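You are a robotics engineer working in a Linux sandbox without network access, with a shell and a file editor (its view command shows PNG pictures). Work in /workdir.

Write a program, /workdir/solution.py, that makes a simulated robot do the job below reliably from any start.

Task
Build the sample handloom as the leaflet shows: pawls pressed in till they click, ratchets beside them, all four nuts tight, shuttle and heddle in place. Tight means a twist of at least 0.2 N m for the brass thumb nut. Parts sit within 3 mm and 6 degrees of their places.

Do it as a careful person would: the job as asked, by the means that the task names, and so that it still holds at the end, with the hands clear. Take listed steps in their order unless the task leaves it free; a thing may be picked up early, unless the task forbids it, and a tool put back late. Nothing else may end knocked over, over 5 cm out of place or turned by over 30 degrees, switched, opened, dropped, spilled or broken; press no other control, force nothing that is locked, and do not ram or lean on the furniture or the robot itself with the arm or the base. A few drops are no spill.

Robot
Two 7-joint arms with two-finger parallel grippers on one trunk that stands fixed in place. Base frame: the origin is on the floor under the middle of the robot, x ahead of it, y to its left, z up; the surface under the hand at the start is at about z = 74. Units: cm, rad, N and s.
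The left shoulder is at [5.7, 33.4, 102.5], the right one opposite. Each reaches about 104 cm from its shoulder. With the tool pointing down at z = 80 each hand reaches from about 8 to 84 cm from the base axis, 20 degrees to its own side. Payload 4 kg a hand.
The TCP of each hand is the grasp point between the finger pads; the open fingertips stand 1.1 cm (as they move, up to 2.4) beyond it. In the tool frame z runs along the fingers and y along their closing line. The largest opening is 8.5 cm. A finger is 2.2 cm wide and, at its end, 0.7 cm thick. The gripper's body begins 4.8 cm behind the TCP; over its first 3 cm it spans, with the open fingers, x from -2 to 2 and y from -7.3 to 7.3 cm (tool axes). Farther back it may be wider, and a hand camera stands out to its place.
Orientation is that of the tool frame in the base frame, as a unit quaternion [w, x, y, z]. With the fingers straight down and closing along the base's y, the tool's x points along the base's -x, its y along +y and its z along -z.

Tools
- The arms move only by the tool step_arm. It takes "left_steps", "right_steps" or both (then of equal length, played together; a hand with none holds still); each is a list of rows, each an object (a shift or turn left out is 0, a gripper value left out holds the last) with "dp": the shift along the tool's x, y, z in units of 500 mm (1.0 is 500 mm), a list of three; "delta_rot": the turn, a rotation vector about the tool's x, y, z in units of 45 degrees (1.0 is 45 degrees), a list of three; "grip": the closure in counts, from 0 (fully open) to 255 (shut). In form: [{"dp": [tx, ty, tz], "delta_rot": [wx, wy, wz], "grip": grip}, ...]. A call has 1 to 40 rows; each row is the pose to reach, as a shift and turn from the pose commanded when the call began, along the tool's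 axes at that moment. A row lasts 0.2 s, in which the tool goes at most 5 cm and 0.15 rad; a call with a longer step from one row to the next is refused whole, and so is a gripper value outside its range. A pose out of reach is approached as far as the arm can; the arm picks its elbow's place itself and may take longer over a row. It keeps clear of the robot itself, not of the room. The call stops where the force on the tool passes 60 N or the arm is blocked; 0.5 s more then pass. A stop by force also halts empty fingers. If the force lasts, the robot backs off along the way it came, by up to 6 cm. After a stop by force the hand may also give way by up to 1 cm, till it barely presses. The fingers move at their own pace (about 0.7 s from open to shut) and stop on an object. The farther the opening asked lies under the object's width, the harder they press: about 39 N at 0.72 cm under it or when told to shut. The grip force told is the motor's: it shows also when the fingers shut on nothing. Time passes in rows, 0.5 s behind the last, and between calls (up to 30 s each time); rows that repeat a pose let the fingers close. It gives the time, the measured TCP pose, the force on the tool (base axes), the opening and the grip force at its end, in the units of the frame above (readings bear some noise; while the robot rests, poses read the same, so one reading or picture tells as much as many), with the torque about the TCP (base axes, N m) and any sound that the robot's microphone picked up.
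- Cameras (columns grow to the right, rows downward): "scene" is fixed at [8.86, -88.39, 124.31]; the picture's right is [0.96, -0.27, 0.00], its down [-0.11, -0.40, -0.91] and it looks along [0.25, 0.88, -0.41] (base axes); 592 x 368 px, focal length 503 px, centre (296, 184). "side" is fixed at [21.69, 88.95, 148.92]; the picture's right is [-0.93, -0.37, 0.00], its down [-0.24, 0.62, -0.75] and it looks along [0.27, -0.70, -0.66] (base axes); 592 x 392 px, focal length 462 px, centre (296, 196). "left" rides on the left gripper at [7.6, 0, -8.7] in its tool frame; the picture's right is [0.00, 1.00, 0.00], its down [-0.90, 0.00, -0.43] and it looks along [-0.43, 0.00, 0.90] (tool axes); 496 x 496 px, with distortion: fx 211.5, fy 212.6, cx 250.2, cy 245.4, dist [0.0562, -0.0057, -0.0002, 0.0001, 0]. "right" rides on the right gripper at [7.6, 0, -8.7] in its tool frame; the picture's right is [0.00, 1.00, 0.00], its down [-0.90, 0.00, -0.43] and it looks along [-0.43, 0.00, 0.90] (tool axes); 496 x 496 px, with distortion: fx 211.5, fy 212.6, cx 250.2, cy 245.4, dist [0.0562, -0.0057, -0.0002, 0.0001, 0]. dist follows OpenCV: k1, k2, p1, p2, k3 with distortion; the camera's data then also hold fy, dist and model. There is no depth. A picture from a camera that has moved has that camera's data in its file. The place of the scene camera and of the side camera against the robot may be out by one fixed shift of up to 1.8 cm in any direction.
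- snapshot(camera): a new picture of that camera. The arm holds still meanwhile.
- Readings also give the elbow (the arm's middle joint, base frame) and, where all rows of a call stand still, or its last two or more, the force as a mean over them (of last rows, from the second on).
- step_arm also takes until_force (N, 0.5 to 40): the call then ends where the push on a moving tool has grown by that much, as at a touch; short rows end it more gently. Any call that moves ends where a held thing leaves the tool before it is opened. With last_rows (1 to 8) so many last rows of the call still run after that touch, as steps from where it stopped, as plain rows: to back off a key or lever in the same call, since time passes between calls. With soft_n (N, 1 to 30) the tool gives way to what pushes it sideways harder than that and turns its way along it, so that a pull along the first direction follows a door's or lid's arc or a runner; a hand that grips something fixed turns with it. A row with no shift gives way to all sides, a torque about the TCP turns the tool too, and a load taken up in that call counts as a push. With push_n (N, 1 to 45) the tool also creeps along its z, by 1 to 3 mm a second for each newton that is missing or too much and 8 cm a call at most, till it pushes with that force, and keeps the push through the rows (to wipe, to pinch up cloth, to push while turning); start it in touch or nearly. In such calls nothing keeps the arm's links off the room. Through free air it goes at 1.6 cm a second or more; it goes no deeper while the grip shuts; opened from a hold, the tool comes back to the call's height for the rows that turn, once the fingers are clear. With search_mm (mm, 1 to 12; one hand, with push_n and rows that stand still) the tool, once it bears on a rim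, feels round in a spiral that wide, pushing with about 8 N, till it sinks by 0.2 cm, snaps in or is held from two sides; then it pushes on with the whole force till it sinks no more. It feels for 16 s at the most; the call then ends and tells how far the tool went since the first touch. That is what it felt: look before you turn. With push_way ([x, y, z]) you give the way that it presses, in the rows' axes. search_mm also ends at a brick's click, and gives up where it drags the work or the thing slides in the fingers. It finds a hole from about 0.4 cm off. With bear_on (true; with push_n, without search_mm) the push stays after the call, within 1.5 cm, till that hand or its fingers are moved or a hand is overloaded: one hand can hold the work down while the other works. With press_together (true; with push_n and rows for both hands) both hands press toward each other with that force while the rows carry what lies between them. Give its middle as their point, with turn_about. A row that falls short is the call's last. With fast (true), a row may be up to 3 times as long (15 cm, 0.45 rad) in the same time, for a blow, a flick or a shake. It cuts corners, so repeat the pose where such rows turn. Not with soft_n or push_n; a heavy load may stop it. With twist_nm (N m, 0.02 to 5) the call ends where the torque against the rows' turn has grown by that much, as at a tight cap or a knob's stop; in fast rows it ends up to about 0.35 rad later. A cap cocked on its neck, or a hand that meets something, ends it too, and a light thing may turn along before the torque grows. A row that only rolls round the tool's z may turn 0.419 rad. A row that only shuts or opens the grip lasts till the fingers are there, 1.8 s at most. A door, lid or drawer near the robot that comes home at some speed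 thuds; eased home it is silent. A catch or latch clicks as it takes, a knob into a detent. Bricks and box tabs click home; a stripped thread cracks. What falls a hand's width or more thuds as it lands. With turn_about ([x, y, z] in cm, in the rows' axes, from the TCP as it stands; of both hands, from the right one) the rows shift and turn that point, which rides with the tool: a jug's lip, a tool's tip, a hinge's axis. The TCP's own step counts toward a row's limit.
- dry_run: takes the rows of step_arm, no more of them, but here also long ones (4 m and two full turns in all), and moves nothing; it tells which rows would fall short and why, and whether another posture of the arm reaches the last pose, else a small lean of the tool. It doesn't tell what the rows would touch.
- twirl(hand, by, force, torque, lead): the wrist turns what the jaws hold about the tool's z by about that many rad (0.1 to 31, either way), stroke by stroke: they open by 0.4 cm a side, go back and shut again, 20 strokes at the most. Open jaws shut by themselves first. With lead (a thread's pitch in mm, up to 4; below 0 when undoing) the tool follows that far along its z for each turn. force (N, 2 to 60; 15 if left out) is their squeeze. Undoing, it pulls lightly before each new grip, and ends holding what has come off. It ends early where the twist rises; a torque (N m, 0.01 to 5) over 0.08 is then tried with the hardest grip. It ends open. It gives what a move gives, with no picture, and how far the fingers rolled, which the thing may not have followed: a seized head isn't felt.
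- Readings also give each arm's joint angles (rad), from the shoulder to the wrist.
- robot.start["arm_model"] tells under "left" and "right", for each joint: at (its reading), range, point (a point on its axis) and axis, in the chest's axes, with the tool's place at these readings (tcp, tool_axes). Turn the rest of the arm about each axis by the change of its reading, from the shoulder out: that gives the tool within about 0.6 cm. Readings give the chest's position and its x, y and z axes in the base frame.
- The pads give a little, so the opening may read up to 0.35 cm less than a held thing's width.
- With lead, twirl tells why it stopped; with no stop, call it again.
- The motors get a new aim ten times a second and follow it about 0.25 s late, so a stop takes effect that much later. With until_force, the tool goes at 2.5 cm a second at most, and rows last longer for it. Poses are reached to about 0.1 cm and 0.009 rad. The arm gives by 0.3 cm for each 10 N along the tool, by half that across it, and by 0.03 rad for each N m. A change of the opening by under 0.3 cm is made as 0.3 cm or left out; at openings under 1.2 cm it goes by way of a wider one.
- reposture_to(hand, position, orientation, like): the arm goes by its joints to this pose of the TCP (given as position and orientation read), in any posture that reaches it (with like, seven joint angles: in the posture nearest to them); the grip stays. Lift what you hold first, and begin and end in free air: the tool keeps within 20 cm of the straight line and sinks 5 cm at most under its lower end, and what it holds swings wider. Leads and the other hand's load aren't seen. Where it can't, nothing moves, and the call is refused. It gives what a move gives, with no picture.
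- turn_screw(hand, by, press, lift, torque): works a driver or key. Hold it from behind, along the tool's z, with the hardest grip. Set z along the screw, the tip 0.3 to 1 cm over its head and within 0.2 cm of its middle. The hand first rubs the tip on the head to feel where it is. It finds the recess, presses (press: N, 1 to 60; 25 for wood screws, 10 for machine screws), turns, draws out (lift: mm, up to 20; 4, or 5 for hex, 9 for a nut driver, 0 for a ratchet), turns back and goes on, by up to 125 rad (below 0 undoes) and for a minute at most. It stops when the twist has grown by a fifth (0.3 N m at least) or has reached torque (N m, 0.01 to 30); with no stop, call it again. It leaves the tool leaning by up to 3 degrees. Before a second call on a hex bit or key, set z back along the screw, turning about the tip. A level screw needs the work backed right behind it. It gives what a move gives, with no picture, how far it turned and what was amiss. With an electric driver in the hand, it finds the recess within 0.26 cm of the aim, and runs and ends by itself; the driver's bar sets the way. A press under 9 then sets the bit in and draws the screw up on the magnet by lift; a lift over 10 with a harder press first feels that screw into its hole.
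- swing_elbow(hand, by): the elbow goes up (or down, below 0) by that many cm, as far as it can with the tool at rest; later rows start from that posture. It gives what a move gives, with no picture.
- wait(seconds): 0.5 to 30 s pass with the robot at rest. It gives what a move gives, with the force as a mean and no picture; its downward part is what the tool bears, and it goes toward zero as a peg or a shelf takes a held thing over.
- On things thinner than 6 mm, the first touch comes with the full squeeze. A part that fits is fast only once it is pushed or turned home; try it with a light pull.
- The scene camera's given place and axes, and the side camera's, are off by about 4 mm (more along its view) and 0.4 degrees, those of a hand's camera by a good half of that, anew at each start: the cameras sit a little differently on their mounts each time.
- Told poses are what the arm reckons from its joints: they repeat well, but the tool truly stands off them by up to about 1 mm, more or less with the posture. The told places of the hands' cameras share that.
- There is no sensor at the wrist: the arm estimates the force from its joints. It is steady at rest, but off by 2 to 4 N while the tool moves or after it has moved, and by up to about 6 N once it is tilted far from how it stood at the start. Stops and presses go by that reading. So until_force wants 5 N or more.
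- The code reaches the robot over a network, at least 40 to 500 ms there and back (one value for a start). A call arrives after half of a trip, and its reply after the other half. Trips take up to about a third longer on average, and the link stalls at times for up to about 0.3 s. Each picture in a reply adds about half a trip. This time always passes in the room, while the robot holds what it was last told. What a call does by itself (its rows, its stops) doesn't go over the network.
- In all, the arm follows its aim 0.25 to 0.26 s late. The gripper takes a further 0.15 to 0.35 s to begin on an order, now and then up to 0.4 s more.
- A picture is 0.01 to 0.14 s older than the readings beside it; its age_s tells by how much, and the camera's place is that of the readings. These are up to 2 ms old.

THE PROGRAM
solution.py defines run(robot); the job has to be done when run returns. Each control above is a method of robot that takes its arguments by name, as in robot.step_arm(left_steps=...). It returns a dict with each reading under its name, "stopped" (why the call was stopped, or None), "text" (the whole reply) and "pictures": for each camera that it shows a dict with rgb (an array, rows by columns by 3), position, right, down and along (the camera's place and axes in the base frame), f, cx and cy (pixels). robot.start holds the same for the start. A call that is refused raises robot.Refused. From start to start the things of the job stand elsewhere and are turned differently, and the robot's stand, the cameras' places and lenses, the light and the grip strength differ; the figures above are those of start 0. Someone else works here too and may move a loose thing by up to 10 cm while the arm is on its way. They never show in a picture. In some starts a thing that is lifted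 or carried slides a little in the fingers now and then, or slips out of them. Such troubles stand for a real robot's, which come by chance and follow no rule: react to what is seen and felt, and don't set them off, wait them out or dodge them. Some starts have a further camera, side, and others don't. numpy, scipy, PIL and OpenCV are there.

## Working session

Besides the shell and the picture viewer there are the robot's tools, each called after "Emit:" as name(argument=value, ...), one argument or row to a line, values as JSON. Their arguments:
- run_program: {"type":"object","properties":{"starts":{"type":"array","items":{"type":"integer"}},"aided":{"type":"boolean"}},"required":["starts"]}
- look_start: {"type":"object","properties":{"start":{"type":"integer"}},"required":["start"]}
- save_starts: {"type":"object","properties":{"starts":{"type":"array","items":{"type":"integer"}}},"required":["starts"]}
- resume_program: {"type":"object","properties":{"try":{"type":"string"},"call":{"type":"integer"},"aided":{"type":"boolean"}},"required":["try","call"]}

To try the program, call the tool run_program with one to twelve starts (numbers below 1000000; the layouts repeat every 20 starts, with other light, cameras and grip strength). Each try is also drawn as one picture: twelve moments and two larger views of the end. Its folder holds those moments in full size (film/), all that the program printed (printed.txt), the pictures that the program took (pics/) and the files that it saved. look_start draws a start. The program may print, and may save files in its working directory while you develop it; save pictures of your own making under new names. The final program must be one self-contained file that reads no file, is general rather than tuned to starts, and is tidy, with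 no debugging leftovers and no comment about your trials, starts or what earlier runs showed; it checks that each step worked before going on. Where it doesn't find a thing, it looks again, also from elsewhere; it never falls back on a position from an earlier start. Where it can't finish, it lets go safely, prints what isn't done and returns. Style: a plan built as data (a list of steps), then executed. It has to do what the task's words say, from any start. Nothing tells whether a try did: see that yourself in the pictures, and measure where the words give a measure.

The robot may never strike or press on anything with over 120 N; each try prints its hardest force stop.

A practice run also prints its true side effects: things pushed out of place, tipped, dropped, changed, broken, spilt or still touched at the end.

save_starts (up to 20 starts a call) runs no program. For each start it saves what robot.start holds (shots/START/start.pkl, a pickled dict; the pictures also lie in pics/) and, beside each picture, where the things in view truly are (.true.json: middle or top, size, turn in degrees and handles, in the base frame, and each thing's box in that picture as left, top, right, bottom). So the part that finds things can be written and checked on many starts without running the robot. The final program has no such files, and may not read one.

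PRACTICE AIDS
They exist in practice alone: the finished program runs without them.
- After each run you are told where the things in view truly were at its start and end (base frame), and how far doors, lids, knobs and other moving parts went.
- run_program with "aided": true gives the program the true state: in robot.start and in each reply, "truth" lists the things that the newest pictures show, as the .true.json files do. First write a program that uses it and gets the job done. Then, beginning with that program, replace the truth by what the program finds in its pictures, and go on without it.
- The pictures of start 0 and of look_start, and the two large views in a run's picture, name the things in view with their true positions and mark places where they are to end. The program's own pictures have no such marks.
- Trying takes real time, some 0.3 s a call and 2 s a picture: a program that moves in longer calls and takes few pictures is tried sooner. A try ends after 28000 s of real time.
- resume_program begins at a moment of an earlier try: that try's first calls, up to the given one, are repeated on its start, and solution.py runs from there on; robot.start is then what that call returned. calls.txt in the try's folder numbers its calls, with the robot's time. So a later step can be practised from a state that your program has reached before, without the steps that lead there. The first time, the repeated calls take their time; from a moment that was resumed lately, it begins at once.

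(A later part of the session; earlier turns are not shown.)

```bash
cd /workdir && ls && ls src dev && wc -l src/*
```

```text
__pycache__
dev
pics
runs
shots
solution.py
src
start0
tab.py
v
dev:
ba.py
cal7.pkl
cases.py
dbg.py
devlib.py
drill.py
e1.py
e10.py
e2.py
e3.py
e4.py
e5.py
e6.py
e7.py
e8.py
e9.py
exp.py
fake.py
final.sh
final_off.py
gt.py
hist.py
ins.py
leafm.py
lib0.py
log.py
m1.py
m7.pkl
m7l.pkl
m7r.pkl
mk.sh
mont.py
ortho.py
res.sh
show.sh
slides.py
st.py
sub.py
supp.py
t_hunt.py
t_lean.py
t_nut.py
t_perch.py
t_sim.py
t_survey.py
t_top.py

src:
a_geom.py
b_kit.py
c_vision.py
d_arm.py
e_kinds.py
f_find.py
g_bench.py
h_plan.py
i_look.py
j_build.py
k_leaflet.py
   278 src/a_geom.py
   116 src/b_kit.py
   194 src/c_vision.py
   219 src/d_arm.py
    91 src/e_kinds.py
   237 src/f_find.py
   214 src/g_bench.py
   275 src/h_plan.py
   213 src/i_look.py
   530 src/j_build.py
    43 src/k_leaflet.py
  2410 total
```

```bash
cd /workdir && cat src/a_geom.py src/b_kit.py
```

```text
"""Builds the sample handloom from its kit with two arms and their hand cameras.

Lengths are in cm, angles in degrees unless named otherwise; a pose is a 4 x 4 matrix.
"""
import contextlib
import copy
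import functools
import itertools
from dataclasses import dataclass, replace

import cv2
import numpy as np
from scipy import ndimage
from scipy.spatial.transform import Rotation

# ---------------------------------------------------------------- poses and solids

X, Y, Z = np.eye(3)
norm = np.linalg.norm
inv = np.linalg.inv


def unit(v):
    return v / np.maximum(norm(v, axis=-1, keepdims=True), 1e-9)


def shift(*xyz):
    T = np.eye(4)
    T[:3, 3] = np.ravel(xyz)
    return T


def spin(rotvec):
    T = np.eye(4)
    T[:3, :3] = cv2.Rodrigues(np.asarray(rotvec, float))[0]
    return T


def turn(axis, degrees):
    return spin(np.radians(degrees) * np.asarray(axis, float))


def frame(origin, y, z):
    """The pose with this origin and z axis whose y axis is nearest to y."""
    T = shift(origin)
    z = unit(np.asarray(z, float))
    x = unit(np.cross(y, z))
    T[:3, :3] = np.column_stack([x, np.cross(z, x), z])
    return T


def apply(T, points):
    return np.asarray(points) @ T[:3, :3].T + T[:3, 3]


def rotvec_between(A, B):
    """The turn from A to B about A's axes, in rad."""
    return Rotation.from_matrix(A[:3, :3].T @ B[:3, :3]).as_rotvec()


def gap(A, B):
    """Distance and angle between two poses."""
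    return norm(A[:3, 3] - B[:3, 3]), np.degrees(norm(rotvec_between(A, B)))


def blend(A, B, share):
    T = A @ spin(share * rotvec_between(A, B))
    T[:3, 3] = A[:3, 3] + share * (B[:3, 3] - A[:3, 3])
    return T


def nudged(T, twist):
    """T turned about its own origin (rad) and shifted, both along the room's axes."""
    out = spin(twist[:3]) @ T
    out[:3, 3] = T[:3, 3] + twist[3:]
    return out


def at_height(T, z):
    return shift(0, 0, z - T[2, 3]) @ T


def tilt_of(axis):
    return np.degrees(np.arccos(np.clip(axis[2], -1, 1)))


class Solids:
    """A union of boxes and of rods (cylinders along their own z)."""

    def __init__(self, poses=(), halves=(), is_rod=()):
        self.poses = np.asarray(poses, float).reshape(-1, 4, 4)
        self.halves = np.asarray(halves, float).reshape(-1, 3)
        self.is_rod = np.asarray(is_rod, bool)

    def __len__(self):
        return len(self.halves)

    def __add__(self, other):
        return Solids(np.concatenate([self.poses, other.poses]), np.concatenate([self.halves, other.halves]),
                      np.concatenate([self.is_rod, other.is_rod]))

    def __getitem__(self, keep):
        return Solids(self.poses[keep], self.halves[keep], self.is_rod[keep])

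    def moved(self, T):
        return Solids(T @ self.poses, self.halves, self.is_rod)

    def local(self, points):
        return (points[None] - self.poses[:, None, :3, 3]) @ self.poses[:, :3, :3]

    def distances(self, points):
        """Signed distance from each solid (rows) to each point (columns)."""
        p = np.abs(self.local(np.atleast_2d(points)))
        q = p - self.halves[:, None]
        rod = self.is_rod
        q[rod, :, 0] = np.hypot(p[rod, :, 0], p[rod, :, 1]) - self.halves[rod, :1]
        q[rod, :, 1] = -1e3
        return np.sqrt((np.maximum(q, 0) ** 2).sum(2)) + np.minimum(q.max(2), 0)

    def distance(self, points):
        return self.distances(points).min(0, initial=1e3)

    def floors(self, wanted=True):
        """The wide flat solids that things lie on, or all the others."""
        return self[(self.halves[:, :2].min(1) > 15) == wanted]

    def near(self, point, radius):
        return self[self.distances(point)[:, 0] < radius]

    def room(self, points, extra=0.0, enough=2.5):
        """The least distance from the points to a solid, less their extra; larger ones count as enough."""
        low, high = points.min(0), points.max(0)
        reach = np.einsum("nij,nj->ni", np.abs(self.poses[:, :3, :3]), self.halves) + enough + np.max(extra)
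        centres = self.poses[:, :3, 3]
        close = ((centres + reach > low) & (centres - reach < high)).all(1)
        if not close.any():
            return enough
        inside = ((points > (centres - reach)[close].min(0)) & (points < (centres + reach)[close].max(0))).all(1)
        return (self[close].distance(points[inside]) - (extra + np.zeros(len(points)))[inside]).min(initial=enough)

    def hides(self, points, eye, slack=0.03):
        """Which points a solid hides from the eye."""
        eyes = self.local(eye[None])[:, 0]
        along = (self.poses[:, :3, 3] - eye) @ unit(points - eye).T
        i, j = np.nonzero(along ** 2 > (eyes ** 2 - (self.halves + 0.2) ** 2).sum(1)[:, None])
        o = np.einsum("ni,nij->jn", points[j] - self.poses[i, :3, 3], self.poses[i, :3, :3])
        d, half = eyes[i].T - o, self.halves[i].T - slack
        d[np.abs(d) < 1e-9] = 1e-9
        a, b = (-half - o) / d, (half - o) / d
        enter, leave = np.minimum(a, b).max(0, initial=0), np.maximum(a, b).min(0, initial=1)
        nearest = np.clip(-(o * d)[:2].sum(0) / (d * d)[:2].sum(0), enter, leave)
        hit = (enter < leave) & (~self.is_rod[i] | (norm((o + nearest * d)[:2], axis=0) < half[0]))
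        return np.bincount(j[hit], minlength=len(points)) > 0

    def skin(self, step):
        """Points on the outside, about a step apart."""
        out = []
        for T, half, rod in zip(self.poses, self.halves, self.is_rod):
            axes = [np.linspace(-h, h, int(np.ceil(2 * h / step)) + 1) for h in half]
            p = np.stack(np.meshgrid(*axes), -1).reshape(-1, 3)
            p = p[(np.abs(p) > half - 1e-6).any(1)]
            if rod:
                p[:, :2] = unit(p[:, :2]) * np.abs(p[:, :2]).max(1, keepdims=True)
            out.append(apply(T, p))
        out = np.concatenate(out)
        return out[self.distance(out) > -0.05]


def union(items):
    return sum(items, Solids())


def span(extent):
    return np.array([-extent, extent] if np.isscalar(extent) else sorted(extent), float)


def box(x, y, z):
    """A box from its extents, each a pair of limits or a half width."""
    limits = np.array([span(x), span(y), span(z)])
    return Solids(shift(limits.mean(1)), np.diff(limits)[:, 0] / 2, [False])


def rod(axis, extent, radius, through=(0, 0, 0)):
    low, high = span(extent)
    T = frame(np.add(through, axis * (low + high) / 2), np.roll(axis, -1), axis)
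    return Solids(T, [radius, radius, (high - low) / 2], [True])


def bar(a, b, half_x, half_y):
    """A box from point a to point b, both in a plane of constant x."""
    a, b = np.array(a, float), np.array(b, float)
    return Solids(frame((a + b) / 2, np.cross(b - a, X), b - a), [half_x, half_y, norm(b - a) / 2], [False])


def circle(T, radius, step):
    angle = np.linspace(0, 2 * np.pi, max(12, int(2 * np.pi * radius / step)), endpoint=False)
    c, s, o = np.cos(angle), np.sin(angle), np.zeros_like(angle)
    return apply(T, radius * np.c_[c, s, o]), np.c_[-s, c, o] @ T[:3, :3].T


def holes(radius, *centres):
    return [circle(shift(centre), radius, 0.1) for centre in centres]


def ring(quarter, z, step):
    """Points and tangents of a level outline that is the same in all four quarters, from the corners of one."""
    points, tangents = [], []
    for signs in itertools.product((-1, 1), repeat=2):
        corners = np.c_[np.multiply(quarter, signs), np.full(len(quarter), z)]
        for a, b in zip(corners, corners[1:]):
            count = max(3, round(norm(b - a) / step))
            points.append(a + np.outer((np.arange(count) + 0.5) / count, b - a))
            tangents.append(np.tile(unit(b - a), (count, 1)))
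    return np.concatenate(points), np.concatenate(tangents)


class Shape:
    """A rigid thing: its solids, and points on their edges and on further lines that mark it.

    Faint is the share of those points that hardly show in a picture.
    """

    def __init__(self, solids, marks=(), step=0.35, sharp=True, faint=0.0):
        self.solids, self.step, self.faint = solids, step, faint
        self.skin = solids.skin(0.6)
        self.size = norm(self.skin, axis=1).max()
        extents = np.ptp(self.skin, axis=0)
        self.long_axis = np.eye(3)[extents.argmax()] * (extents.max() > max(20, 2 * np.median(extents)))
        found = list(marks) + [self._edges_of(i) for i in range(len(solids)) if sharp]
        self.points, self.tangents = (np.concatenate(column) for column in zip(*found))

    @staticmethod
    def joined(members):
        """One shape from several, each given with its pose."""
        whole = copy.copy(members[0][0])
        whole.solids = union(shape.solids.moved(T) for shape, T in members)
        whole.points = np.concatenate([apply(T, shape.points) for shape, T in members])
        whole.tangents = np.concatenate([shape.tangents @ T[:3, :3].T for shape, T in members])
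        return whole

    def slides(self):
        """Shifts along a long shape, which its long edges hardly show."""
        return [shift(step * self.long_axis) for step in ((0, -0.6, 0.6, -1.2, 1.2, -1.9, 1.9) if self.long_axis.any() else (0,))]

    def _edges_of(self, i):
        T, half = self.solids.poses[i], self.solids.halves[i]
        if self.solids.is_rod[i]:
            ends = [circle(T @ shift(0, 0, side * half[2]), half[0], self.step) for side in (-1, 1)]
            return [np.concatenate(column) for column in zip(*ends)]
        points, tangents = [], []
        for a, sb, sc in itertools.product(range(3), (-1, 1), (-1, 1)):
            b, c = (a + 1) % 3, (a + 2) % 3
            count = max(1, round(2 * half[a] / self.step))
            p = np.zeros((count, 3))
            p[:, a] = half[a] * ((2 * np.arange(count) + 1) / count - 1)
            p[:, b], p[:, c] = sb * half[b], sc * half[c]
            p = apply(T, p)
            filled = sum(self.solids.distance(p + 0.01 * (u * T[:3, b] + v * T[:3, c])) < 0
                         for u, v in itertools.product((-1, 1), repeat=2))
            p = p[filled % 2 == 1]
            points.append(p)
            tangents.append(np.tile(T[:3, a], (len(p), 1)))
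        return np.concatenate(points), np.concatenate(tangents)

    def outline(self, eye):
        """Edge points and their tangents that show from the eye, in the shape's frame."""
        points, tangents = [self.points], [self.tangents]
        rods = self.solids[self.solids.is_rod]
        for T, (radius, _, half), e in zip(rods.poses, rods.halves, rods.local(eye[None])[:, 0]):
            count = max(1, round(2 * half / self.step))
            z = half * ((2 * np.arange(count) + 1) / count - 1)
            spread = np.arccos(min(1, radius / max(norm(e[:2]), 1e-6)))
            for angle in np.arctan2(e[1], e[0]) + np.array([-spread, spread]):
                points.append(apply(T, np.outer(z, Z) + radius * np.array([np.cos(angle), np.sin(angle), 0])))
                tangents.append(np.tile(T[:3, 2], (count, 1)))
        points, tangents = np.concatenate(points), np.concatenate(tangents)
        shows = ~self.solids.hides(points, eye, 0.01)
        return points[shows], tangents[shows]


# ---------------------------------------------------------------- the kit and the hand

TABLE_Z = 74.0
STUD_X, STUD_Y, STUD_TOP = 7.2, 11.5, 8.2
SOCKET_X, SOCKET_Y = 7.06, -14.15
AXLE_X, SHUTTLE_X, BEARING_HOLE = 10.0, -3.8, 1.7
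BASE_THICK, BOARD_THICK = 1.6, 0.8
BASE_Z = TABLE_Z + BOARD_THICK + BASE_THICK
SIDES = (-1, 1)


def make_base():
    z = (-BASE_THICK, 0)
    socket = (SOCKET_Y - 0.63, SOCKET_Y + 0.63)
    solids = box(12.5, (8.5, 13.2), z) + box(12.5, (-8.5, socket[1]), z) + box(12.5, (socket[0], -15.65), z)
    solids += box(SOCKET_X - 0.63, socket, z)
    for s in SIDES:
        solids += box((7 * s, 12.5 * s), 8.5, z) + box(((SOCKET_X + 0.63) * s, 12.5 * s), socket, z)
        solids += union(rod(Z, (0, STUD_TOP), 0.3, (s * STUD_X, t * STUD_Y, 0)) for t in SIDES)
    return Shape(solids, step=0.6)


def make_cheek():
    solids = box(12.2, 1, (-2.5, 1.0))
    for s in SIDES:
        for x0, x1, top in ((1.25, 2.35, 2.5), (2.35, 5.27, 1.9), (5.27, 9.36, 2.5), (9.36, 10.64, 1.6), (10.64, 12.2, 2.5)):
            solids += box((s * x0, s * x1), 1, (1.0, top))
        solids += box(1.25, (0.57 * s, s), (1.0, 2.5))
    return Shape(solids, holes(0.33, (-STUD_X, 0, 2.5), (STUD_X, 0, 2.5)), step=0.5)


def make_beam():
    sections = (((13.21, 12.56), 1.08), ((12.56, -13.49), 0.59), (10.25, 1.25), (8.4, 1.53),
                ((-13.49, -14.68), 2.05), ((-14.68, -16.55), 1.42))
    return Shape(union(rod(Y, extent, radius) for extent, radius in sections), step=0.5, faint=0.11)


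def make_bearing():
    solids = box(2.9, 1, (-0.4, 0.7)) + box((-2.9, 0.4), 1, (-0.7, -0.4)) + box((1.8, 2.9), 1, (-0.7, -0.4))
    return Shape(solids, holes(0.33, (-BEARING_HOLE, 0, -0.7), (-BEARING_HOLE, 0, 0.7)))


def make_post():
    solids = box(1.19, 0.48, (-2.7, -1.44)) + box(1.8, 1, (-1.44, -0.68)) + box(1.8, (0.51, 1), (-0.68, 2.7))
    return Shape(solids + union(box((0.645 * s, 1.8 * s), (-1, 0.51), (-0.68, 2.7)) for s in SIDES))


def make_heddle():
    solids = union(box(0.6, 11.95, (3.0 * s, 4.4 * s)) + box(0.6, (10.15 * s, 11.95 * s), 3.0) for s in SIDES)
    joints = [ring(((0, y), (0.6, y)), 4.4 * s, 0.15) for y in (10.15, 11.95) for s in SIDES]
    return Shape(solids + box(0.03, 10.15, 3.0), joints, step=0.6, faint=0.16)


def make_shuttle():
    stick, yarn = ((1.3, 0), (1.3, 13.2), (0.6, 13.2), (0, 12.72)), ((1.08, 0), (1.08, 8.3), (0.72, 10), (0, 10))
    edges = [ring(quarter, s * z, 0.7) for quarter, z in ((stick, 0.22), (yarn, 0.3)) for s in SIDES]
    return Shape(box(1.3, 13.2, 0.22) + box(0.7, 9, 0.55), edges, sharp=False)


BASE, CHEEK, BEAM, BEARING = make_base(), make_cheek(), make_beam(), make_bearing()
POST, HEDDLE, SHUTTLE = make_post(), make_heddle(), make_shuttle()
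PAWL = Shape(box(0.6, 0.6, 3.0))
NUT = Shape(rod(Z, (-0.3, 0.8), 1.33) + rod(Z, (-0.8, -0.3), 0.73), holes(0.29, (0, 0, -0.8), (0, 0, 0.8)), step=0.25)

# The tray that the kit comes on and what stands round it, from the middle of the base's top as it is laid out.
TABLE = box(90, 120, (-12, TABLE_Z - BASE_Z))
BOARD = box((-20.85, 14.05), (-45.75, 42.25), (TABLE_Z - BASE_Z, -BASE_THICK))
HOLDERS = union(box(half_x, half_y, (-BASE_THICK, top)).moved(shift(x, y, 0)) for x, y, half_x, half_y, top in (
    (10, 33.7, 2.25, 1.2, 0), (10, 39.2, 2.25, 1.2, 0), (-17, -6.8, 1.3, 1.3, 0), (-17, -12.8, 1.3, 1.3, 0),
    (0, 27.2, 7, 0.35, 0), (0, 29.2, 7, 0.35, 0), (-11.3, -35.8, 0.5, 1.75, -0.3), (11.3, -35.8, 0.5, 1.75, -0.3),
    (-16.3, -21.2, 0.5, 1.6, 0.9), (6.7, -21.2, 0.5, 1.6, 0.9), (-16.3, -28.9, 0.5, 1.6, 0.9), (6.7, -28.9, 0.5, 1.6, 0.9)))
HEDDLE_IN_RACK = shift(0, 28.2, 2.75) @ turn(Z, 90)
LEAFLET = box((0, 16), (-24.5, 18.5), (-2, 31)).moved(shift(15.3, 0, -2.2) @ turn(Y, 29.4)) + box((24, 48), (-24.5, 18.5), (-3, 10))
RAGS = box((8, 29), (46, 68), (-3, 0.6)) + box((10, 29), (-49.5, -68), (-3, 0))


def finger_tip(opening):
    """How far the fingertips stand beyond the TCP."""
    return np.sqrt(5.75 ** 2 - (opening / 2 - 0.57) ** 2) - 3.3


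def pads(opening):
    tip = finger_tip(opening)
    return union(box(1.1, (s * opening / 2, s * (opening / 2 + 0.75)), (tip - 3.8, tip)) for s in SIDES)


def links(opening):
    """The links that carry the pads, in the tool's frame."""
    tip, pad = finger_tip(opening), opening / 2
    knuckle = np.interp(opening, (0, 4, 8.5), (-6.4, -7.3, -8.8))
    out = Solids()
    for s in SIDES:
        joint = (0, s * (pad + 2.55), tip - 5.1)
        out += bar((0, s * (pad + 0.6), tip - 3.6), joint, 1.4, 0.55)
        out += bar((0, s * (pad + 0.75), tip - 4.1), (0, s * 1.3, -7.8), 1.95, 0.6)
        out += bar(joint, (0, s * 6.1, knuckle), 1.4, 0.55)
    return out


PALM = box(3.0, 3.8, (-6.3, -9)) + box(1.4, 6.7, (-7.5, -9.5)) + rod(Z, (-8, -14), 3.8)
WRIST = (rod(Z, (-14, -34), 4.7) + box((3.5, 10.3), 1.8, (-7.8, -13)) + box((4, 7.5), 4.6, (-14, -18.5))
         + box((-6, -3.5), 2.2, (-8, -13)))
BODY_SKIN = (PALM + WRIST).skin(1.6)


def gripper(opening):
    return pads(opening) + links(opening) + PALM


@functools.lru_cache(None)
def hand_skin(opening):
    """Points on the hand, and the extra room that each wants: none at the pads, most at the wrist."""
    groups = (pads(opening).skin(0.45), 0), (links(opening).skin(0.9), 0.15), (BODY_SKIN, 0.9)
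    return np.concatenate([p for p, _ in groups]), np.concatenate([np.full(len(p), extra) for p, extra in groups])
```

```bash
cd /workdir && cat src/c_vision.py src/d_arm.py src/e_kinds.py
```

```text
# ---------------------------------------------------------------- pictures and edge fitting

class View:
    """One picture with its camera. The mount is the camera's measured error on its bracket."""

    def __init__(self, picture, mount=None, blockers=Solids()):
        self.rgb = picture["rgb"]
        self.smooth = cv2.GaussianBlur(self.rgb.astype(np.float32), (0, 0), 0.7)
        self.told = frame(picture["position"], picture["down"], picture["along"])
        self.mount = np.eye(4) if mount is None else mount
        self.blockers, self.likelihoods = blockers, None
        self.focal = np.array([picture["f"], picture.get("fy", picture["f"])])
        self.centre = np.array([picture["cx"], picture["cy"]]) - 0.5
        self.k1, self.k2 = picture.get("dist", (0, 0))[:2]

    @property
    def pose(self):
        return self.told @ self.mount

    @property
    def eye(self):
        return self.pose[:3, 3]

    def moved(self, T):
        view = copy.copy(self)
        view.told, view.blockers = T @ self.told, self.blockers.moved(T)
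        return view

    def project(self, points):
        T = self.pose
        c = (points - T[:3, 3]) @ T[:3, :3]
        xy = c[..., :2] / np.maximum(c[..., 2:], 0.1)
        r2 = np.minimum((xy ** 2).sum(-1, keepdims=True), 4)
        return xy * (1 + self.k1 * r2 + self.k2 * r2 ** 2) * self.focal + self.centre

    def rays(self, pixels):
        xy = seen = (np.asarray(pixels, float) - self.centre) / self.focal
        for _ in range(6):
            r2 = (xy ** 2).sum(-1, keepdims=True)
            xy = seen / (1 + self.k1 * r2 + self.k2 * r2 ** 2)
        return unit(np.concatenate([xy, np.ones_like(r2)], -1) @ self.pose[:3, :3].T)

    def on_plane(self, pixels, z):
        rays = self.rays(pixels)
        return self.eye + rays * (z - self.eye[2]) / np.minimum(rays[..., 2:], -1e-3)

    def shows(self, points, others=Solids()):
        """Which points lie in the picture with nothing in front of them."""
        pixels = self.project(points)
        ok = ((pixels > 10) & (pixels < np.array(self.rgb.shape[1::-1]) - 11)).all(-1)
        ok[ok] = ~self.blockers.hides(points[ok], self.eye, -0.15)
        ok[ok] = ~others.hides(points[ok], self.eye, 0.06)
        return ok

    def sample(self, pixels, image=None):
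        image = self.smooth if image is None else image
        flat = np.float32(pixels).reshape(-1, 2)
        padded = np.concatenate([flat, np.zeros((-len(flat) % 256 + 256, 2), np.float32)]).reshape(-1, 256, 2)
        values = cv2.remap(image, padded, None, cv2.INTER_LINEAR, borderMode=cv2.BORDER_CONSTANT)
        return values.reshape(-1, *image.shape[2:])[:len(flat)].reshape(pixels.shape[:-1] + image.shape[2:])


@dataclass
class Edges:
    """A shape's edge points in one picture, and the nearest edge of the picture across each."""
    points: np.ndarray
    tangents: np.ndarray
    pixels: np.ndarray
    slopes: np.ndarray
    misses: np.ndarray
    strengths: np.ndarray


def match_edges(view, shape, T, others, reach):
    points, tangents = shape.outline(apply(inv(T), view.eye))
    points, tangents = apply(T, points), tangents @ T[:3, :3].T
    keep = norm(np.cross(tangents, unit(points - view.eye)), axis=1) > 0.25
    keep[keep] = view.shows(points[keep], others)
    points, tangents = points[keep], tangents[keep]
    pixels = view.project(points)
    along = unit(view.project(points + 0.01 * tangents) - pixels)
    across = along[:, ::-1] * (1, -1)
    slopes = np.stack([((view.project(points + 0.01 * axis) - pixels) * across).sum(1) for axis in (X, Y, Z)], 1) * 100
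    offsets = np.arange(-reach - 1.5, reach + 1.6, 0.5)
    line = pixels[:, None] + offsets[:, None] * across[:, None]
    profile = sum(view.sample(line + side * along[:, None]) for side in (-1.2, 0, 1.2)) / 3
    change = norm(profile[:, 2:] - profile[:, :-2], axis=2)
    contrast = change / (20 + profile[:, 1:-1].mean(2))
    peak = (change[:, 1:-1] >= change[:, :-2]) & (change[:, 1:-1] > change[:, 2:])
    merit = peak * np.sqrt(np.minimum(contrast[:, 1:-1], 0.3)) * np.exp(-0.5 * (offsets[2:-2] / reach * 1.3) ** 2)
    rows, best = np.arange(len(points)), merit.argmax(1) + 1
    a, b, c = (change[rows, best + k] for k in (-1, 0, 1))
    fine = np.clip(0.25 * (a - c) / np.minimum(a - 2 * b + c, -1e-6), -0.25, 0.25)
    strengths = np.clip((contrast[rows, best] - 0.025) / 0.06, 0, 1) * (merit.max(1) > 0)
    return Edges(points, tangents, pixels, slopes, offsets[best + 1] + fine, strengths)


def traced(view, shape, T, others):
    """Those edges of a shape that show clearly in one picture, each set exactly onto the picture's edge."""
    edges, trace = match_edges(view, shape, T, others, 3), copy.copy(shape)
    points = edges.points + edges.slopes * (edges.misses / (edges.slopes ** 2).sum(1))[:, None]
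    clear = edges.strengths > 0.6
    trace.points, trace.tangents = apply(inv(T), points[clear]), edges.tangents[clear] @ T[:3, :3]
    trace.solids, trace.long_axis, trace.faint = Solids(), np.zeros(3), 0
    return trace


def trust(edges, reach):
    return edges.strengths / (1 + (edges.misses / (0.1 * reach ** 2 + 0.3)) ** 2) ** 2


def leeway(turn_deg, shift_cm, T=np.eye(4)):
    """The weight that holds a fit near its first guess, from spreads about and along T's axes."""
    weights = np.zeros((6, 6))
    for at, spread in ((0, np.radians(turn_deg)), (3, shift_cm)):
        weights[at:at + 3, at:at + 3] = T[:3, :3] @ np.diag(np.ones(3) / np.square(spread)) @ T[:3, :3].T
    return weights


FREE = leeway(30, 2)
ON_BASE_LEVEL = leeway((0.002, 0.002, 5), (1, 1, 0.002))
EDGE_NOISE = 1.0


@dataclass
class Fit:
    pose: np.ndarray
    support: float
    count: int
    merit: float = 0.0

    def worth(self):
        """Of two fits that are borne out equally well, the one that accounts for more edges is the better."""
        return self.support + 0.35 * np.log(self.count + 20)


def best_of(fits):
    return max(fits, key=lambda fit: fit.support)


def twist_between(A, B):
    return np.r_[A[:3, :3] @ rotvec_between(A, B), B[:3, 3] - A[:3, 3]]


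def fit_pose(views, shape, guess, others=Solids(), hold=FREE, reaches=(6, 4, 3, 2, 2), start=None):
    """Moves the shape from the guess till its edges lie on those of the pictures."""
    T = guess if start is None else start
    for reach in reaches:
        normal, pull = hold.copy(), -hold @ twist_between(guess, T)
        for view in views:
            edges = match_edges(view, shape, T, others, reach)
            rows = np.c_[np.cross(edges.points - T[:3, 3], edges.slopes), edges.slopes]
            weighted = rows.T * trust(edges, reach) / EDGE_NOISE ** 2
            normal += weighted @ rows
            pull += weighted @ edges.misses
        T = nudged(T, np.linalg.solve(normal, pull))
    return rate_pose(views, shape, T, others)


def rate_pose(views, shape, T, others=Solids()):
    """The share of the shape's edge points that lie on edges of the pictures.

    Of a long shape, the few edges that fix it lengthwise count as much as all the others.
    """
    found = [match_edges(view, shape, T, others, 2) for view in views]
    hits = np.concatenate([edges.strengths * np.exp(-0.5 * (edges.misses / 0.8) ** 2) for edges in found])
    support = hits.sum() / (len(hits) + 3)
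    if shape.long_axis.any():
        across = (unit(np.concatenate([edges.slopes for edges in found])) @ T[:3, :3] @ shape.long_axis) ** 2
        support = (support + hits @ across / (across.sum() + 2)) / 2
    return Fit(T, support / (1 - shape.faint), len(hits))


def fit_mount(views, shape, T, others, height_spread):
    """Finds a hand camera's error on its bracket from pictures of one level thing. Returns its pose."""
    first, hold = T, np.zeros((12, 12))
    hold[:6, :6], hold[6:, 6:] = leeway((0.03, 0.03, 20), (3, 3, height_spread)), leeway(0.15, 0.1)
    mount = views[0].mount
    for reach in (8, 8, 6, 5, 4, 3, 2, 2, 2, 2):
        normal, pull = hold.copy(), -hold @ np.r_[twist_between(first, T), twist_between(np.eye(4), mount)]
        for view in views:
            edges = match_edges(view, shape, T, others, reach)
            axes = view.told[:3, :3]
            rows = np.c_[np.cross(edges.points - T[:3, 3], edges.slopes), edges.slopes,
                         -np.cross(edges.points - view.eye, edges.slopes) @ axes, -edges.slopes @ axes]
            weighted = rows.T * trust(edges, reach) / EDGE_NOISE ** 2
            normal += weighted @ rows
            pull += weighted @ edges.misses
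        step = np.linalg.solve(normal, pull)
        T = nudged(T, step[:6])
        mount[:] = nudged(mount, step[6:])
    return T


# ---------------------------------------------------------------- arms

class Trouble(Exception):
    """A step did not go as meant."""


class Slipped(Trouble):
    """A part has left the fingers before its time."""


class Lost(Trouble):
    """A part is nowhere to be seen."""


class Unfinished(Exception):
    """The job cannot go on."""


DOWN = turn(Y, 180)
CAMERA = shift(7.574, 0, -8.765) @ turn(Z, 90) @ turn(X, -25.48)
WRIST_POINT = (0, 0, -30.95)
WIDE = 8.5


class Kinematics:
    """One arm's joints, from the model that the robot gives."""

    def __init__(self, model, chest, side):
        self.zero, self.limits = np.array(model["at"]), np.array(model["range"])
        self.points = apply(chest, model["point"])
        self.axes = unit(np.array(model["axis"])) @ chest[:3, :3].T
        self.tool = chest @ frame(model["tcp"], *model["tool_axes"][1:])
        self.side, self.shoulder = side, self.points[1]

    def forward(self, q):
        """The tool's pose and the points and axes of the joints."""
        R, p, points, axes = np.eye(3), np.zeros(3), [], []
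        for point, axis, angle in zip(self.points, self.axes, q - self.zero):
            points.append(R @ point + p)
            axes.append(R @ axis)
            R = R @ cv2.Rodrigues(axis * angle)[0]
            p = points[-1] - R @ point
        T = shift(p)
        T[:3, :3] = R
        return T @ self.tool, np.array(points), np.array(axes)

    def solve(self, T, q, rounds=30, elbow=None):
        """The joints nearest to q that reach T, with the third joint held at elbow if that is given."""
        q = np.array(q, float)
        free = np.ones(7)
        if elbow is not None:
            q[2], free[2] = elbow, 0
        for _ in range(rounds):
            now, points, axes = self.forward(q)
            error = np.r_[now[:3, :3] @ cv2.Rodrigues(now[:3, :3].T @ T[:3, :3])[0][:, 0], (T - now)[:3, 3] / 30]
            if norm(error) < 2e-3:
                return q
            J = np.r_[axes.T, np.cross(axes, now[:3, 3] - points).T / 30] * free
            step = J.T @ np.linalg.solve(J @ J.T + 1e-3 * np.eye(6), error)
            q += step * min(1, 0.6 / norm(step))
            q[3] = max(q[3], 0.1)
        return None

    def margin(self, q):
        """How far the joints are from their limits and from a stretched arm, in rad."""
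        return -1 if q is None else min((q - self.limits[:, 0]).min(), (self.limits[:, 1] - q).min(), q[3] - 0.12)

    def spans(self, T):
        """Whether the arm is long enough for a tool pose, and the hand then clear of the other shoulder."""
        ends = apply(T, (WRIST_POINT, (0, 0, 0)))
        apart = norm((ends - self.shoulder * (1, -1, 1))[:, :2], axis=1).min()
        return 26 < norm(ends[0] - self.shoulder) < 73.2 and apart > 30

    def posture(self, T, wanted=0.15):
        """Easy joint angles for a tool pose, elbow up and a little out; None if it is out of reach."""
        if not self.spans(T):
            return None
        wrist = apply(T, WRIST_POINT) - self.shoulder
        bearing = np.arctan2(wrist[1], wrist[0]) * -self.side
        for elbow in (-0.6, -1.1, 0.0, -1.6):
            q = self.solve(T, (bearing - 0.1, 0.8, elbow, 1.4, 0.4, 1.2, 0.0), elbow=elbow)
            if q is not None:
                q = (q + np.pi) % (2 * np.pi) - np.pi
                if self.margin(q) > wanted:
                    return q
        return None

    def track(self, poses, q):
        """The joints at the end of a path and the least margin on the way."""
        least = 9
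        for T in poses:
            q = self.solve(T, q, 10)
            least = min(least, self.margin(q))
            if q is None:
                break
        return q, least


def between(A, B, step_cm, step_deg=7.5):
    """Poses from just after A up to B."""
    distance, angle = gap(A, B)
    count = max(1, int(np.ceil(max(distance / step_cm, angle / step_deg))))
    return [blend(A, B, k / count) for k in range(1, count + 1)]


def lean_of(T):
    """The least turn that takes a tool from straight down to the way it points, as a rotation vector."""
    return unit(np.cross(-Z, T[:3, 2])) * np.radians(tilt_of(-T[:3, 2]))


class Hand:
    """One arm with its gripper and camera, and the latest readings of them."""

    def __init__(self, robot, name):
        self.robot, self.name, self.side = robot, name, 1 if name == "left" else -1
        start = robot.start
        chest = frame(start["chest position"], *start["chest axes"][1:])
        self.arm = Kinematics(start["arm_model"][name], chest, self.side)
        self.mount = np.eye(4)
        self.offsets, self.bias, self.clicked = [np.zeros(3)], np.zeros(3), False
        self.read(start)

    def read(self, reply):
        """Takes a reply's readings. The position is brought into line with the camera's told place."""
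        w, x, y, z = reply[self.name + "_orientation"]
        self.told = shift(reply[self.name + "_position"]) @ spin(Rotation.from_quat([x, y, z, w]).as_rotvec())
        self.pose = shift(np.median(self.offsets[-12:], axis=0) + self.bias) @ self.told
        self.joints = np.array(reply[self.name + "_joint angles"])
        self.opening = reply[self.name + "_grip_width"]
        self.force = np.array(reply[self.name + "_wrist_force"])
        self.clicked |= any(sound in reply.get("text", "").partition("heard")[2] for sound in ("snap", "click"))
        self.reply = reply

    def look(self):
        view = View(self.robot.snapshot(camera=self.name)["pictures"][self.name], self.mount)
        self.offsets.append((view.told @ inv(CAMERA) - self.told)[:3, 3])
        view.told[:3, 3] += self.bias
        self.pose = view.told @ inv(CAMERA)
        view.blockers = gripper(self.opening).moved(self.pose)
        return view

    def solids(self):
        """The hand and the forearm as they stand."""
        wrist, elbow = apply(self.pose, WRIST_POINT), np.array(self.reply[self.name + "_elbow"])
        forearm = rod(Z, (0, norm(elbow - wrist)), 6).moved(frame(wrist, self.pose[:3, 2], elbow - wrist))
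        return (gripper(self.opening) + WRIST).moved(self.pose) + forearm

    def correct(self, step, views):
        """Shifts this arm's reckoning of the room, also in the pictures that it has taken."""
        self.bias = self.bias + step
        for T in [self.pose] + [view.told for view in views]:
            T[:3, 3] += step

    def call(self, control, **arguments):
        try:
            self.read(getattr(self.robot, control)(**arguments))
        except self.robot.Refused as refusal:
            raise Trouble(f"the {self.name} arm refuses a move ({refusal})") from refusal
        return self.reply

    def play(self, poses, opening=None, **options):
        """Takes the tool through the poses, one a row. Returns why it was stopped, or None."""
        for first in range(0, len(poses), 40):
            rows = [{"dp": list(apply(inv(self.pose), T[:3, 3]) / 50),
                     "delta_rot": list(rotvec_between(self.pose, T) / (np.pi / 4))} for T in poses[first:first + 40]]
            if opening is not None:
                rows[0]["grip"] = int(np.clip(round(255 * (1 - opening / WIDE)), 0, 255))
            self.call("step_arm", **{self.name + "_steps": rows}, **options)
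            if self.reply["stopped"] or gap(self.pose, poses[first:first + 40][-1])[0] > 0.8:
                return self.reply["stopped"] or "fell short"
        return None

    def move(self, T, step_cm=4.0, **options):
        return self.play(between(self.pose, T, step_cm), **options)

    def lift(self, rise):
        return self.move(shift(0, 0, rise) @ self.pose, 1.0)

    def draw_back(self, distance):
        return self.move(self.pose @ shift(0, 0, -distance), 1.5)

    def stay(self, rows=1, opening=None, **options):
        return self.play([self.pose] * rows, opening, **options)

    def grip(self, opening):
        self.stay(1, opening)

    def press(self, force, rows=5, **options):
        """Pushes straight down with a force, whichever way the tool points."""
        self.stay(rows, push_n=force, push_way=list(-self.pose[2, :3]), **options)

    def reposture(self, T, joints):
        x, y, z, w = Rotation.from_matrix(T[:3, :3]).as_quat()
        self.call("reposture_to", hand=self.name, position=list(T[:3, 3]), orientation=[w, x, y, z], like=list(joints))

    def crossing(self, start, goal, joints):
        """A path round the shoulder to the goal, turning the way that the wrist allows."""
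        hub = self.arm.shoulder[:2]
        a, b = (complex(*(T[:2, 3] - hub)) for T in (start, goal))
        sweep = np.angle(b / a)
        change = goal[:3, :3] @ start[:3, :3].T
        yaw = np.arctan2(change[1, 0] - change[0, 1], change[0, 0] + change[1, 1])
        by_joints = -self.side * (joints - self.joints)[[0, 2, 4, 6]] @ (1, -0.7, 0.7, 1)
        yaw += 2 * np.pi * round((by_joints - yaw) / (2 * np.pi))
        lean, final = (spin(lean_of(T)) for T in (start, goal))
        level, aim = inv(lean) @ start, inv(final) @ goal
        rest = (spin(-yaw * Z) @ aim @ inv(level))[:2, 0]
        yaw += np.arctan2(rest[1], rest[0])
        length = np.hypot(abs(abs(b) - abs(a)) + abs(sweep) * max(abs(a), abs(b)), goal[2, 3] - start[2, 3])
        count = int(max(length / 4, (abs(yaw) + norm(rotvec_between(lean, final))) / 0.13)) + 1
        path = []
        for share in np.arange(1, count + 1) / count:
            T = blend(lean, final, share) @ spin(share * yaw * Z) @ level
            point = (abs(a) + share * (abs(b) - abs(a))) * np.exp(1j * (np.angle(a) + share * sweep))
            T[:3, 3] = hub[0] + point.real, hub[1] + point.imag, start[2, 3] + share * (goal[2, 3] - start[2, 3])
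            path.append(T)
        return path


# ---------------------------------------------------------------- the kinds of part

@dataclass
class Hold:
    """A way to take a part: the point between the pads, the line they close on, how far the tips may pass it."""
    point: tuple
    axis: np.ndarray
    width: float
    bites: tuple
    cost: float = 0.0


@dataclass(eq=False)
class Kind:
    """Twins are the turns that leave a part as it was, flips those that only leave it looking much the same.

    Rests are the ways it may lie, the right way up first. The core is what has the materials' colours.
    The entry is how far over its seat it first meets the loom.
    """
    name: str
    shape: Shape
    materials: dict
    twins: list
    flips: list
    rests: list
    holds: list
    entry: float = 0.0
    core: Solids = None

    def __post_init__(self):
        core = self.core or self.shape.solids
        points = np.random.default_rng(0).uniform(self.shape.skin.min(0) - 1.2, self.shape.skin.max(0) + 1.2, (9000, 3))
        distance = core.distance(points)
        self.inside, self.around = points[distance < -0.1][:100], points[(distance > 0.45) & (distance < 1.1)][:160]
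        self.outward = unit(np.column_stack([core.distance(self.around + 0.1 * axis) - core.distance(self.around)
                                             for axis in (X, Y, Z)]))
        self.ups = np.array([(rest @ twin)[2, :3] for rest in self.rests for twin in self.twins])
        self.small = self.shape.size < 10

    def tidied(self, T):
        """The same pose, with a round part spun so that its frame lies as level as it can."""
        if self.shape is BEAM:
            return frame(T[:3, 3], T[:3, 1], Z - T[2, 1] * T[:3, 1])
        if self.shape is NUT:
            return frame(T[:3, 3], np.cross(Z, T[:3, 2]) if norm(T[:2, 2]) > 0.01 else Y, T[:3, 2])
        return T


def turns(axis, step):
    return [turn(axis, angle) for angle in range(0, 360, step)]


SAME = [np.eye(4)]
HALF_TURNS = SAME + [turn(axis, 180) for axis in (Z, X, Y)]
ANY_FACE = SAME + [turn(X, 90), turn(X, -90), turn(Y, 90), turn(Y, -90), turn(X, 180)]
LEANS = [T for angle in (45, 25, 65) for T in (turn(X, angle), turn(Y, angle), turn(X, 90) @ turn(Z, angle))]
DARK = {"dark wood": 1, "pale wood": 0.04}

BASES = Kind("base", BASE, {"pale wood": 1, "brass": 0.5}, SAME, HALF_TURNS[:2], SAME,
             [Hold((-9.75, 1, -0.8), X, 5.5, (0.3,))], core=BASE.solids[~BASE.solids.is_rod])
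PAWLS = Kind("pawl", PAWL, {"red": 1, "orange": 0.3}, [flip @ T for flip in turns(X, 180) for T in turns(Z, 90)],
             turns(Z, 30)[:3], ANY_FACE[:2],
             [Hold((0, 0, 0.4), Y, 1.2, (0.9, 0.3, -0.1)), Hold((0, 0, 1.7), Y, 1.2, (0.9, 0.3, -0.1, -0.4), 1)], 1.1)
CHEEKS = Kind("cheek", CHEEK, {"red wood": 1, "red": 0.8, "orange": 0.6, "dark wood": 0.5, "pale wood": 0.15},
              turns(Z, 180), HALF_TURNS[::2], ANY_FACE[:2],
              [Hold((0, 0, 1.5), Y, 2.0, (1.4, 0.8, 0.3)), Hold((4.6, 0, 0.5), Y, 2.0, (1.2,), 3),
               Hold((7.3, 0, 0.5), Y, 2.0, (1.2,), 6), Hold((11, 0, 0.5), Y, 2.0, (1.2,), 8),
               Hold((7.3, 0, 0), Z, 5.0, (0.6, 0.1, -0.2), 4), Hold((11.2, 0, 0), Z, 5.0, (0.6, 0.1, -0.2), 6)], 8.2)
CLOTH_BEAMS, WARP_BEAMS = (Kind(name, BEAM, {material: 1}, turns(Y, 10), HALF_TURNS[:2], SAME,
                                [Hold((0, y, 0), X, 3.05, (0.9, 0.5), abs(y + 2)) for y in (-2, -7, 4)], 1.6, rod(Y, 8.4, 1.53))
                           for name, material in (("cloth beam", "green"), ("warp beam", "cream")))
BEARINGS = Kind("bearing block", BEARING, DARK, SAME, HALF_TURNS, ANY_FACE,
                [Hold((-1.5, 0, 0), Y, 2.0, (0.35, 0, -0.3)), Hold((-2.1, 0, 0), Y, 2.0, (0.35, 0), 0.4),
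                 Hold((0, 0, 0), Y, 2.0, (0.35, 0, -0.3), 1), Hold((1.6, 0, 0), Y, 2.0, (0.35, 0), 1.5),
                 Hold((0, 0, 0), X, 5.8, (0.35, 0, -0.3), 3)], 3.2)
NUTS = Kind("thumb nut", NUT, {"brass": 1}, turns(Z, 30),
            turns(X, 180) + [shift(0, 0, 0.5) @ turn(X, 180)] + [turn(axis, 50 * s) for axis in (X, Y) for s in SIDES],
            [turn(Y, angle) for angle in (0, 90, 180, 43)],
            [Hold((0, 0, 0.25), Y, 2.56, (0.55, 0.25, -0.05)), Hold((0, 0, -0.53), Y, 2.56, (0.6,), 3)], 1.8)
POSTS = Kind("heddle block", POST, DARK, SAME, [shift(0, 0, 0.65) @ T @ shift(0, 0, -0.65) for T in HALF_TURNS], ANY_FACE,
             [Hold((0, 0, 1.1), X, 3.6, (0.6, 0.2, -0.2)), Hold((0, 0, 1.1), Y, 2.0, (0.6, 0.2), 0.7),
              Hold((0, 0, -0.2), X, 3.6, (0.6, 0.2), 1), Hold((0, 0, 0), Z, 5.4, (0.6, 0.2), 2)], 1.3)
SHUTTLES = Kind("shuttle", SHUTTLE, {"orange": 1, "red wood": 0.5, "red": 0.5}, HALF_TURNS,
                SAME + [turn(Y, 35 * s) for s in SIDES], ANY_FACE[:4:3],
                [Hold((0, y, 0), X, 2.6, (0.55, 0.3), y) for y in (0, 4, 7.5, 11.5)] + [Hold((0, 6, 0), Z, 1.25, (0.3,), 8)],
                0.6, box(0.95, 10, 0.5))
HEDDLES = Kind("heddle", HEDDLE, {"grey": 1, "cream": 1, "dark wood": 0.6, "pale wood": 0.15}, HALF_TURNS, SAME, ANY_FACE[:4:3],
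               [Hold((0, 0, 3.7), X, 1.2, (0.7,)), Hold((0, 7, 3.7), X, 1.2, (0.7,), 6), Hold((0, 6.5, 3.7), Z, 1.4, (-0.2,), 4)],
               3.4, box(0.5, 10.15, 3))
```

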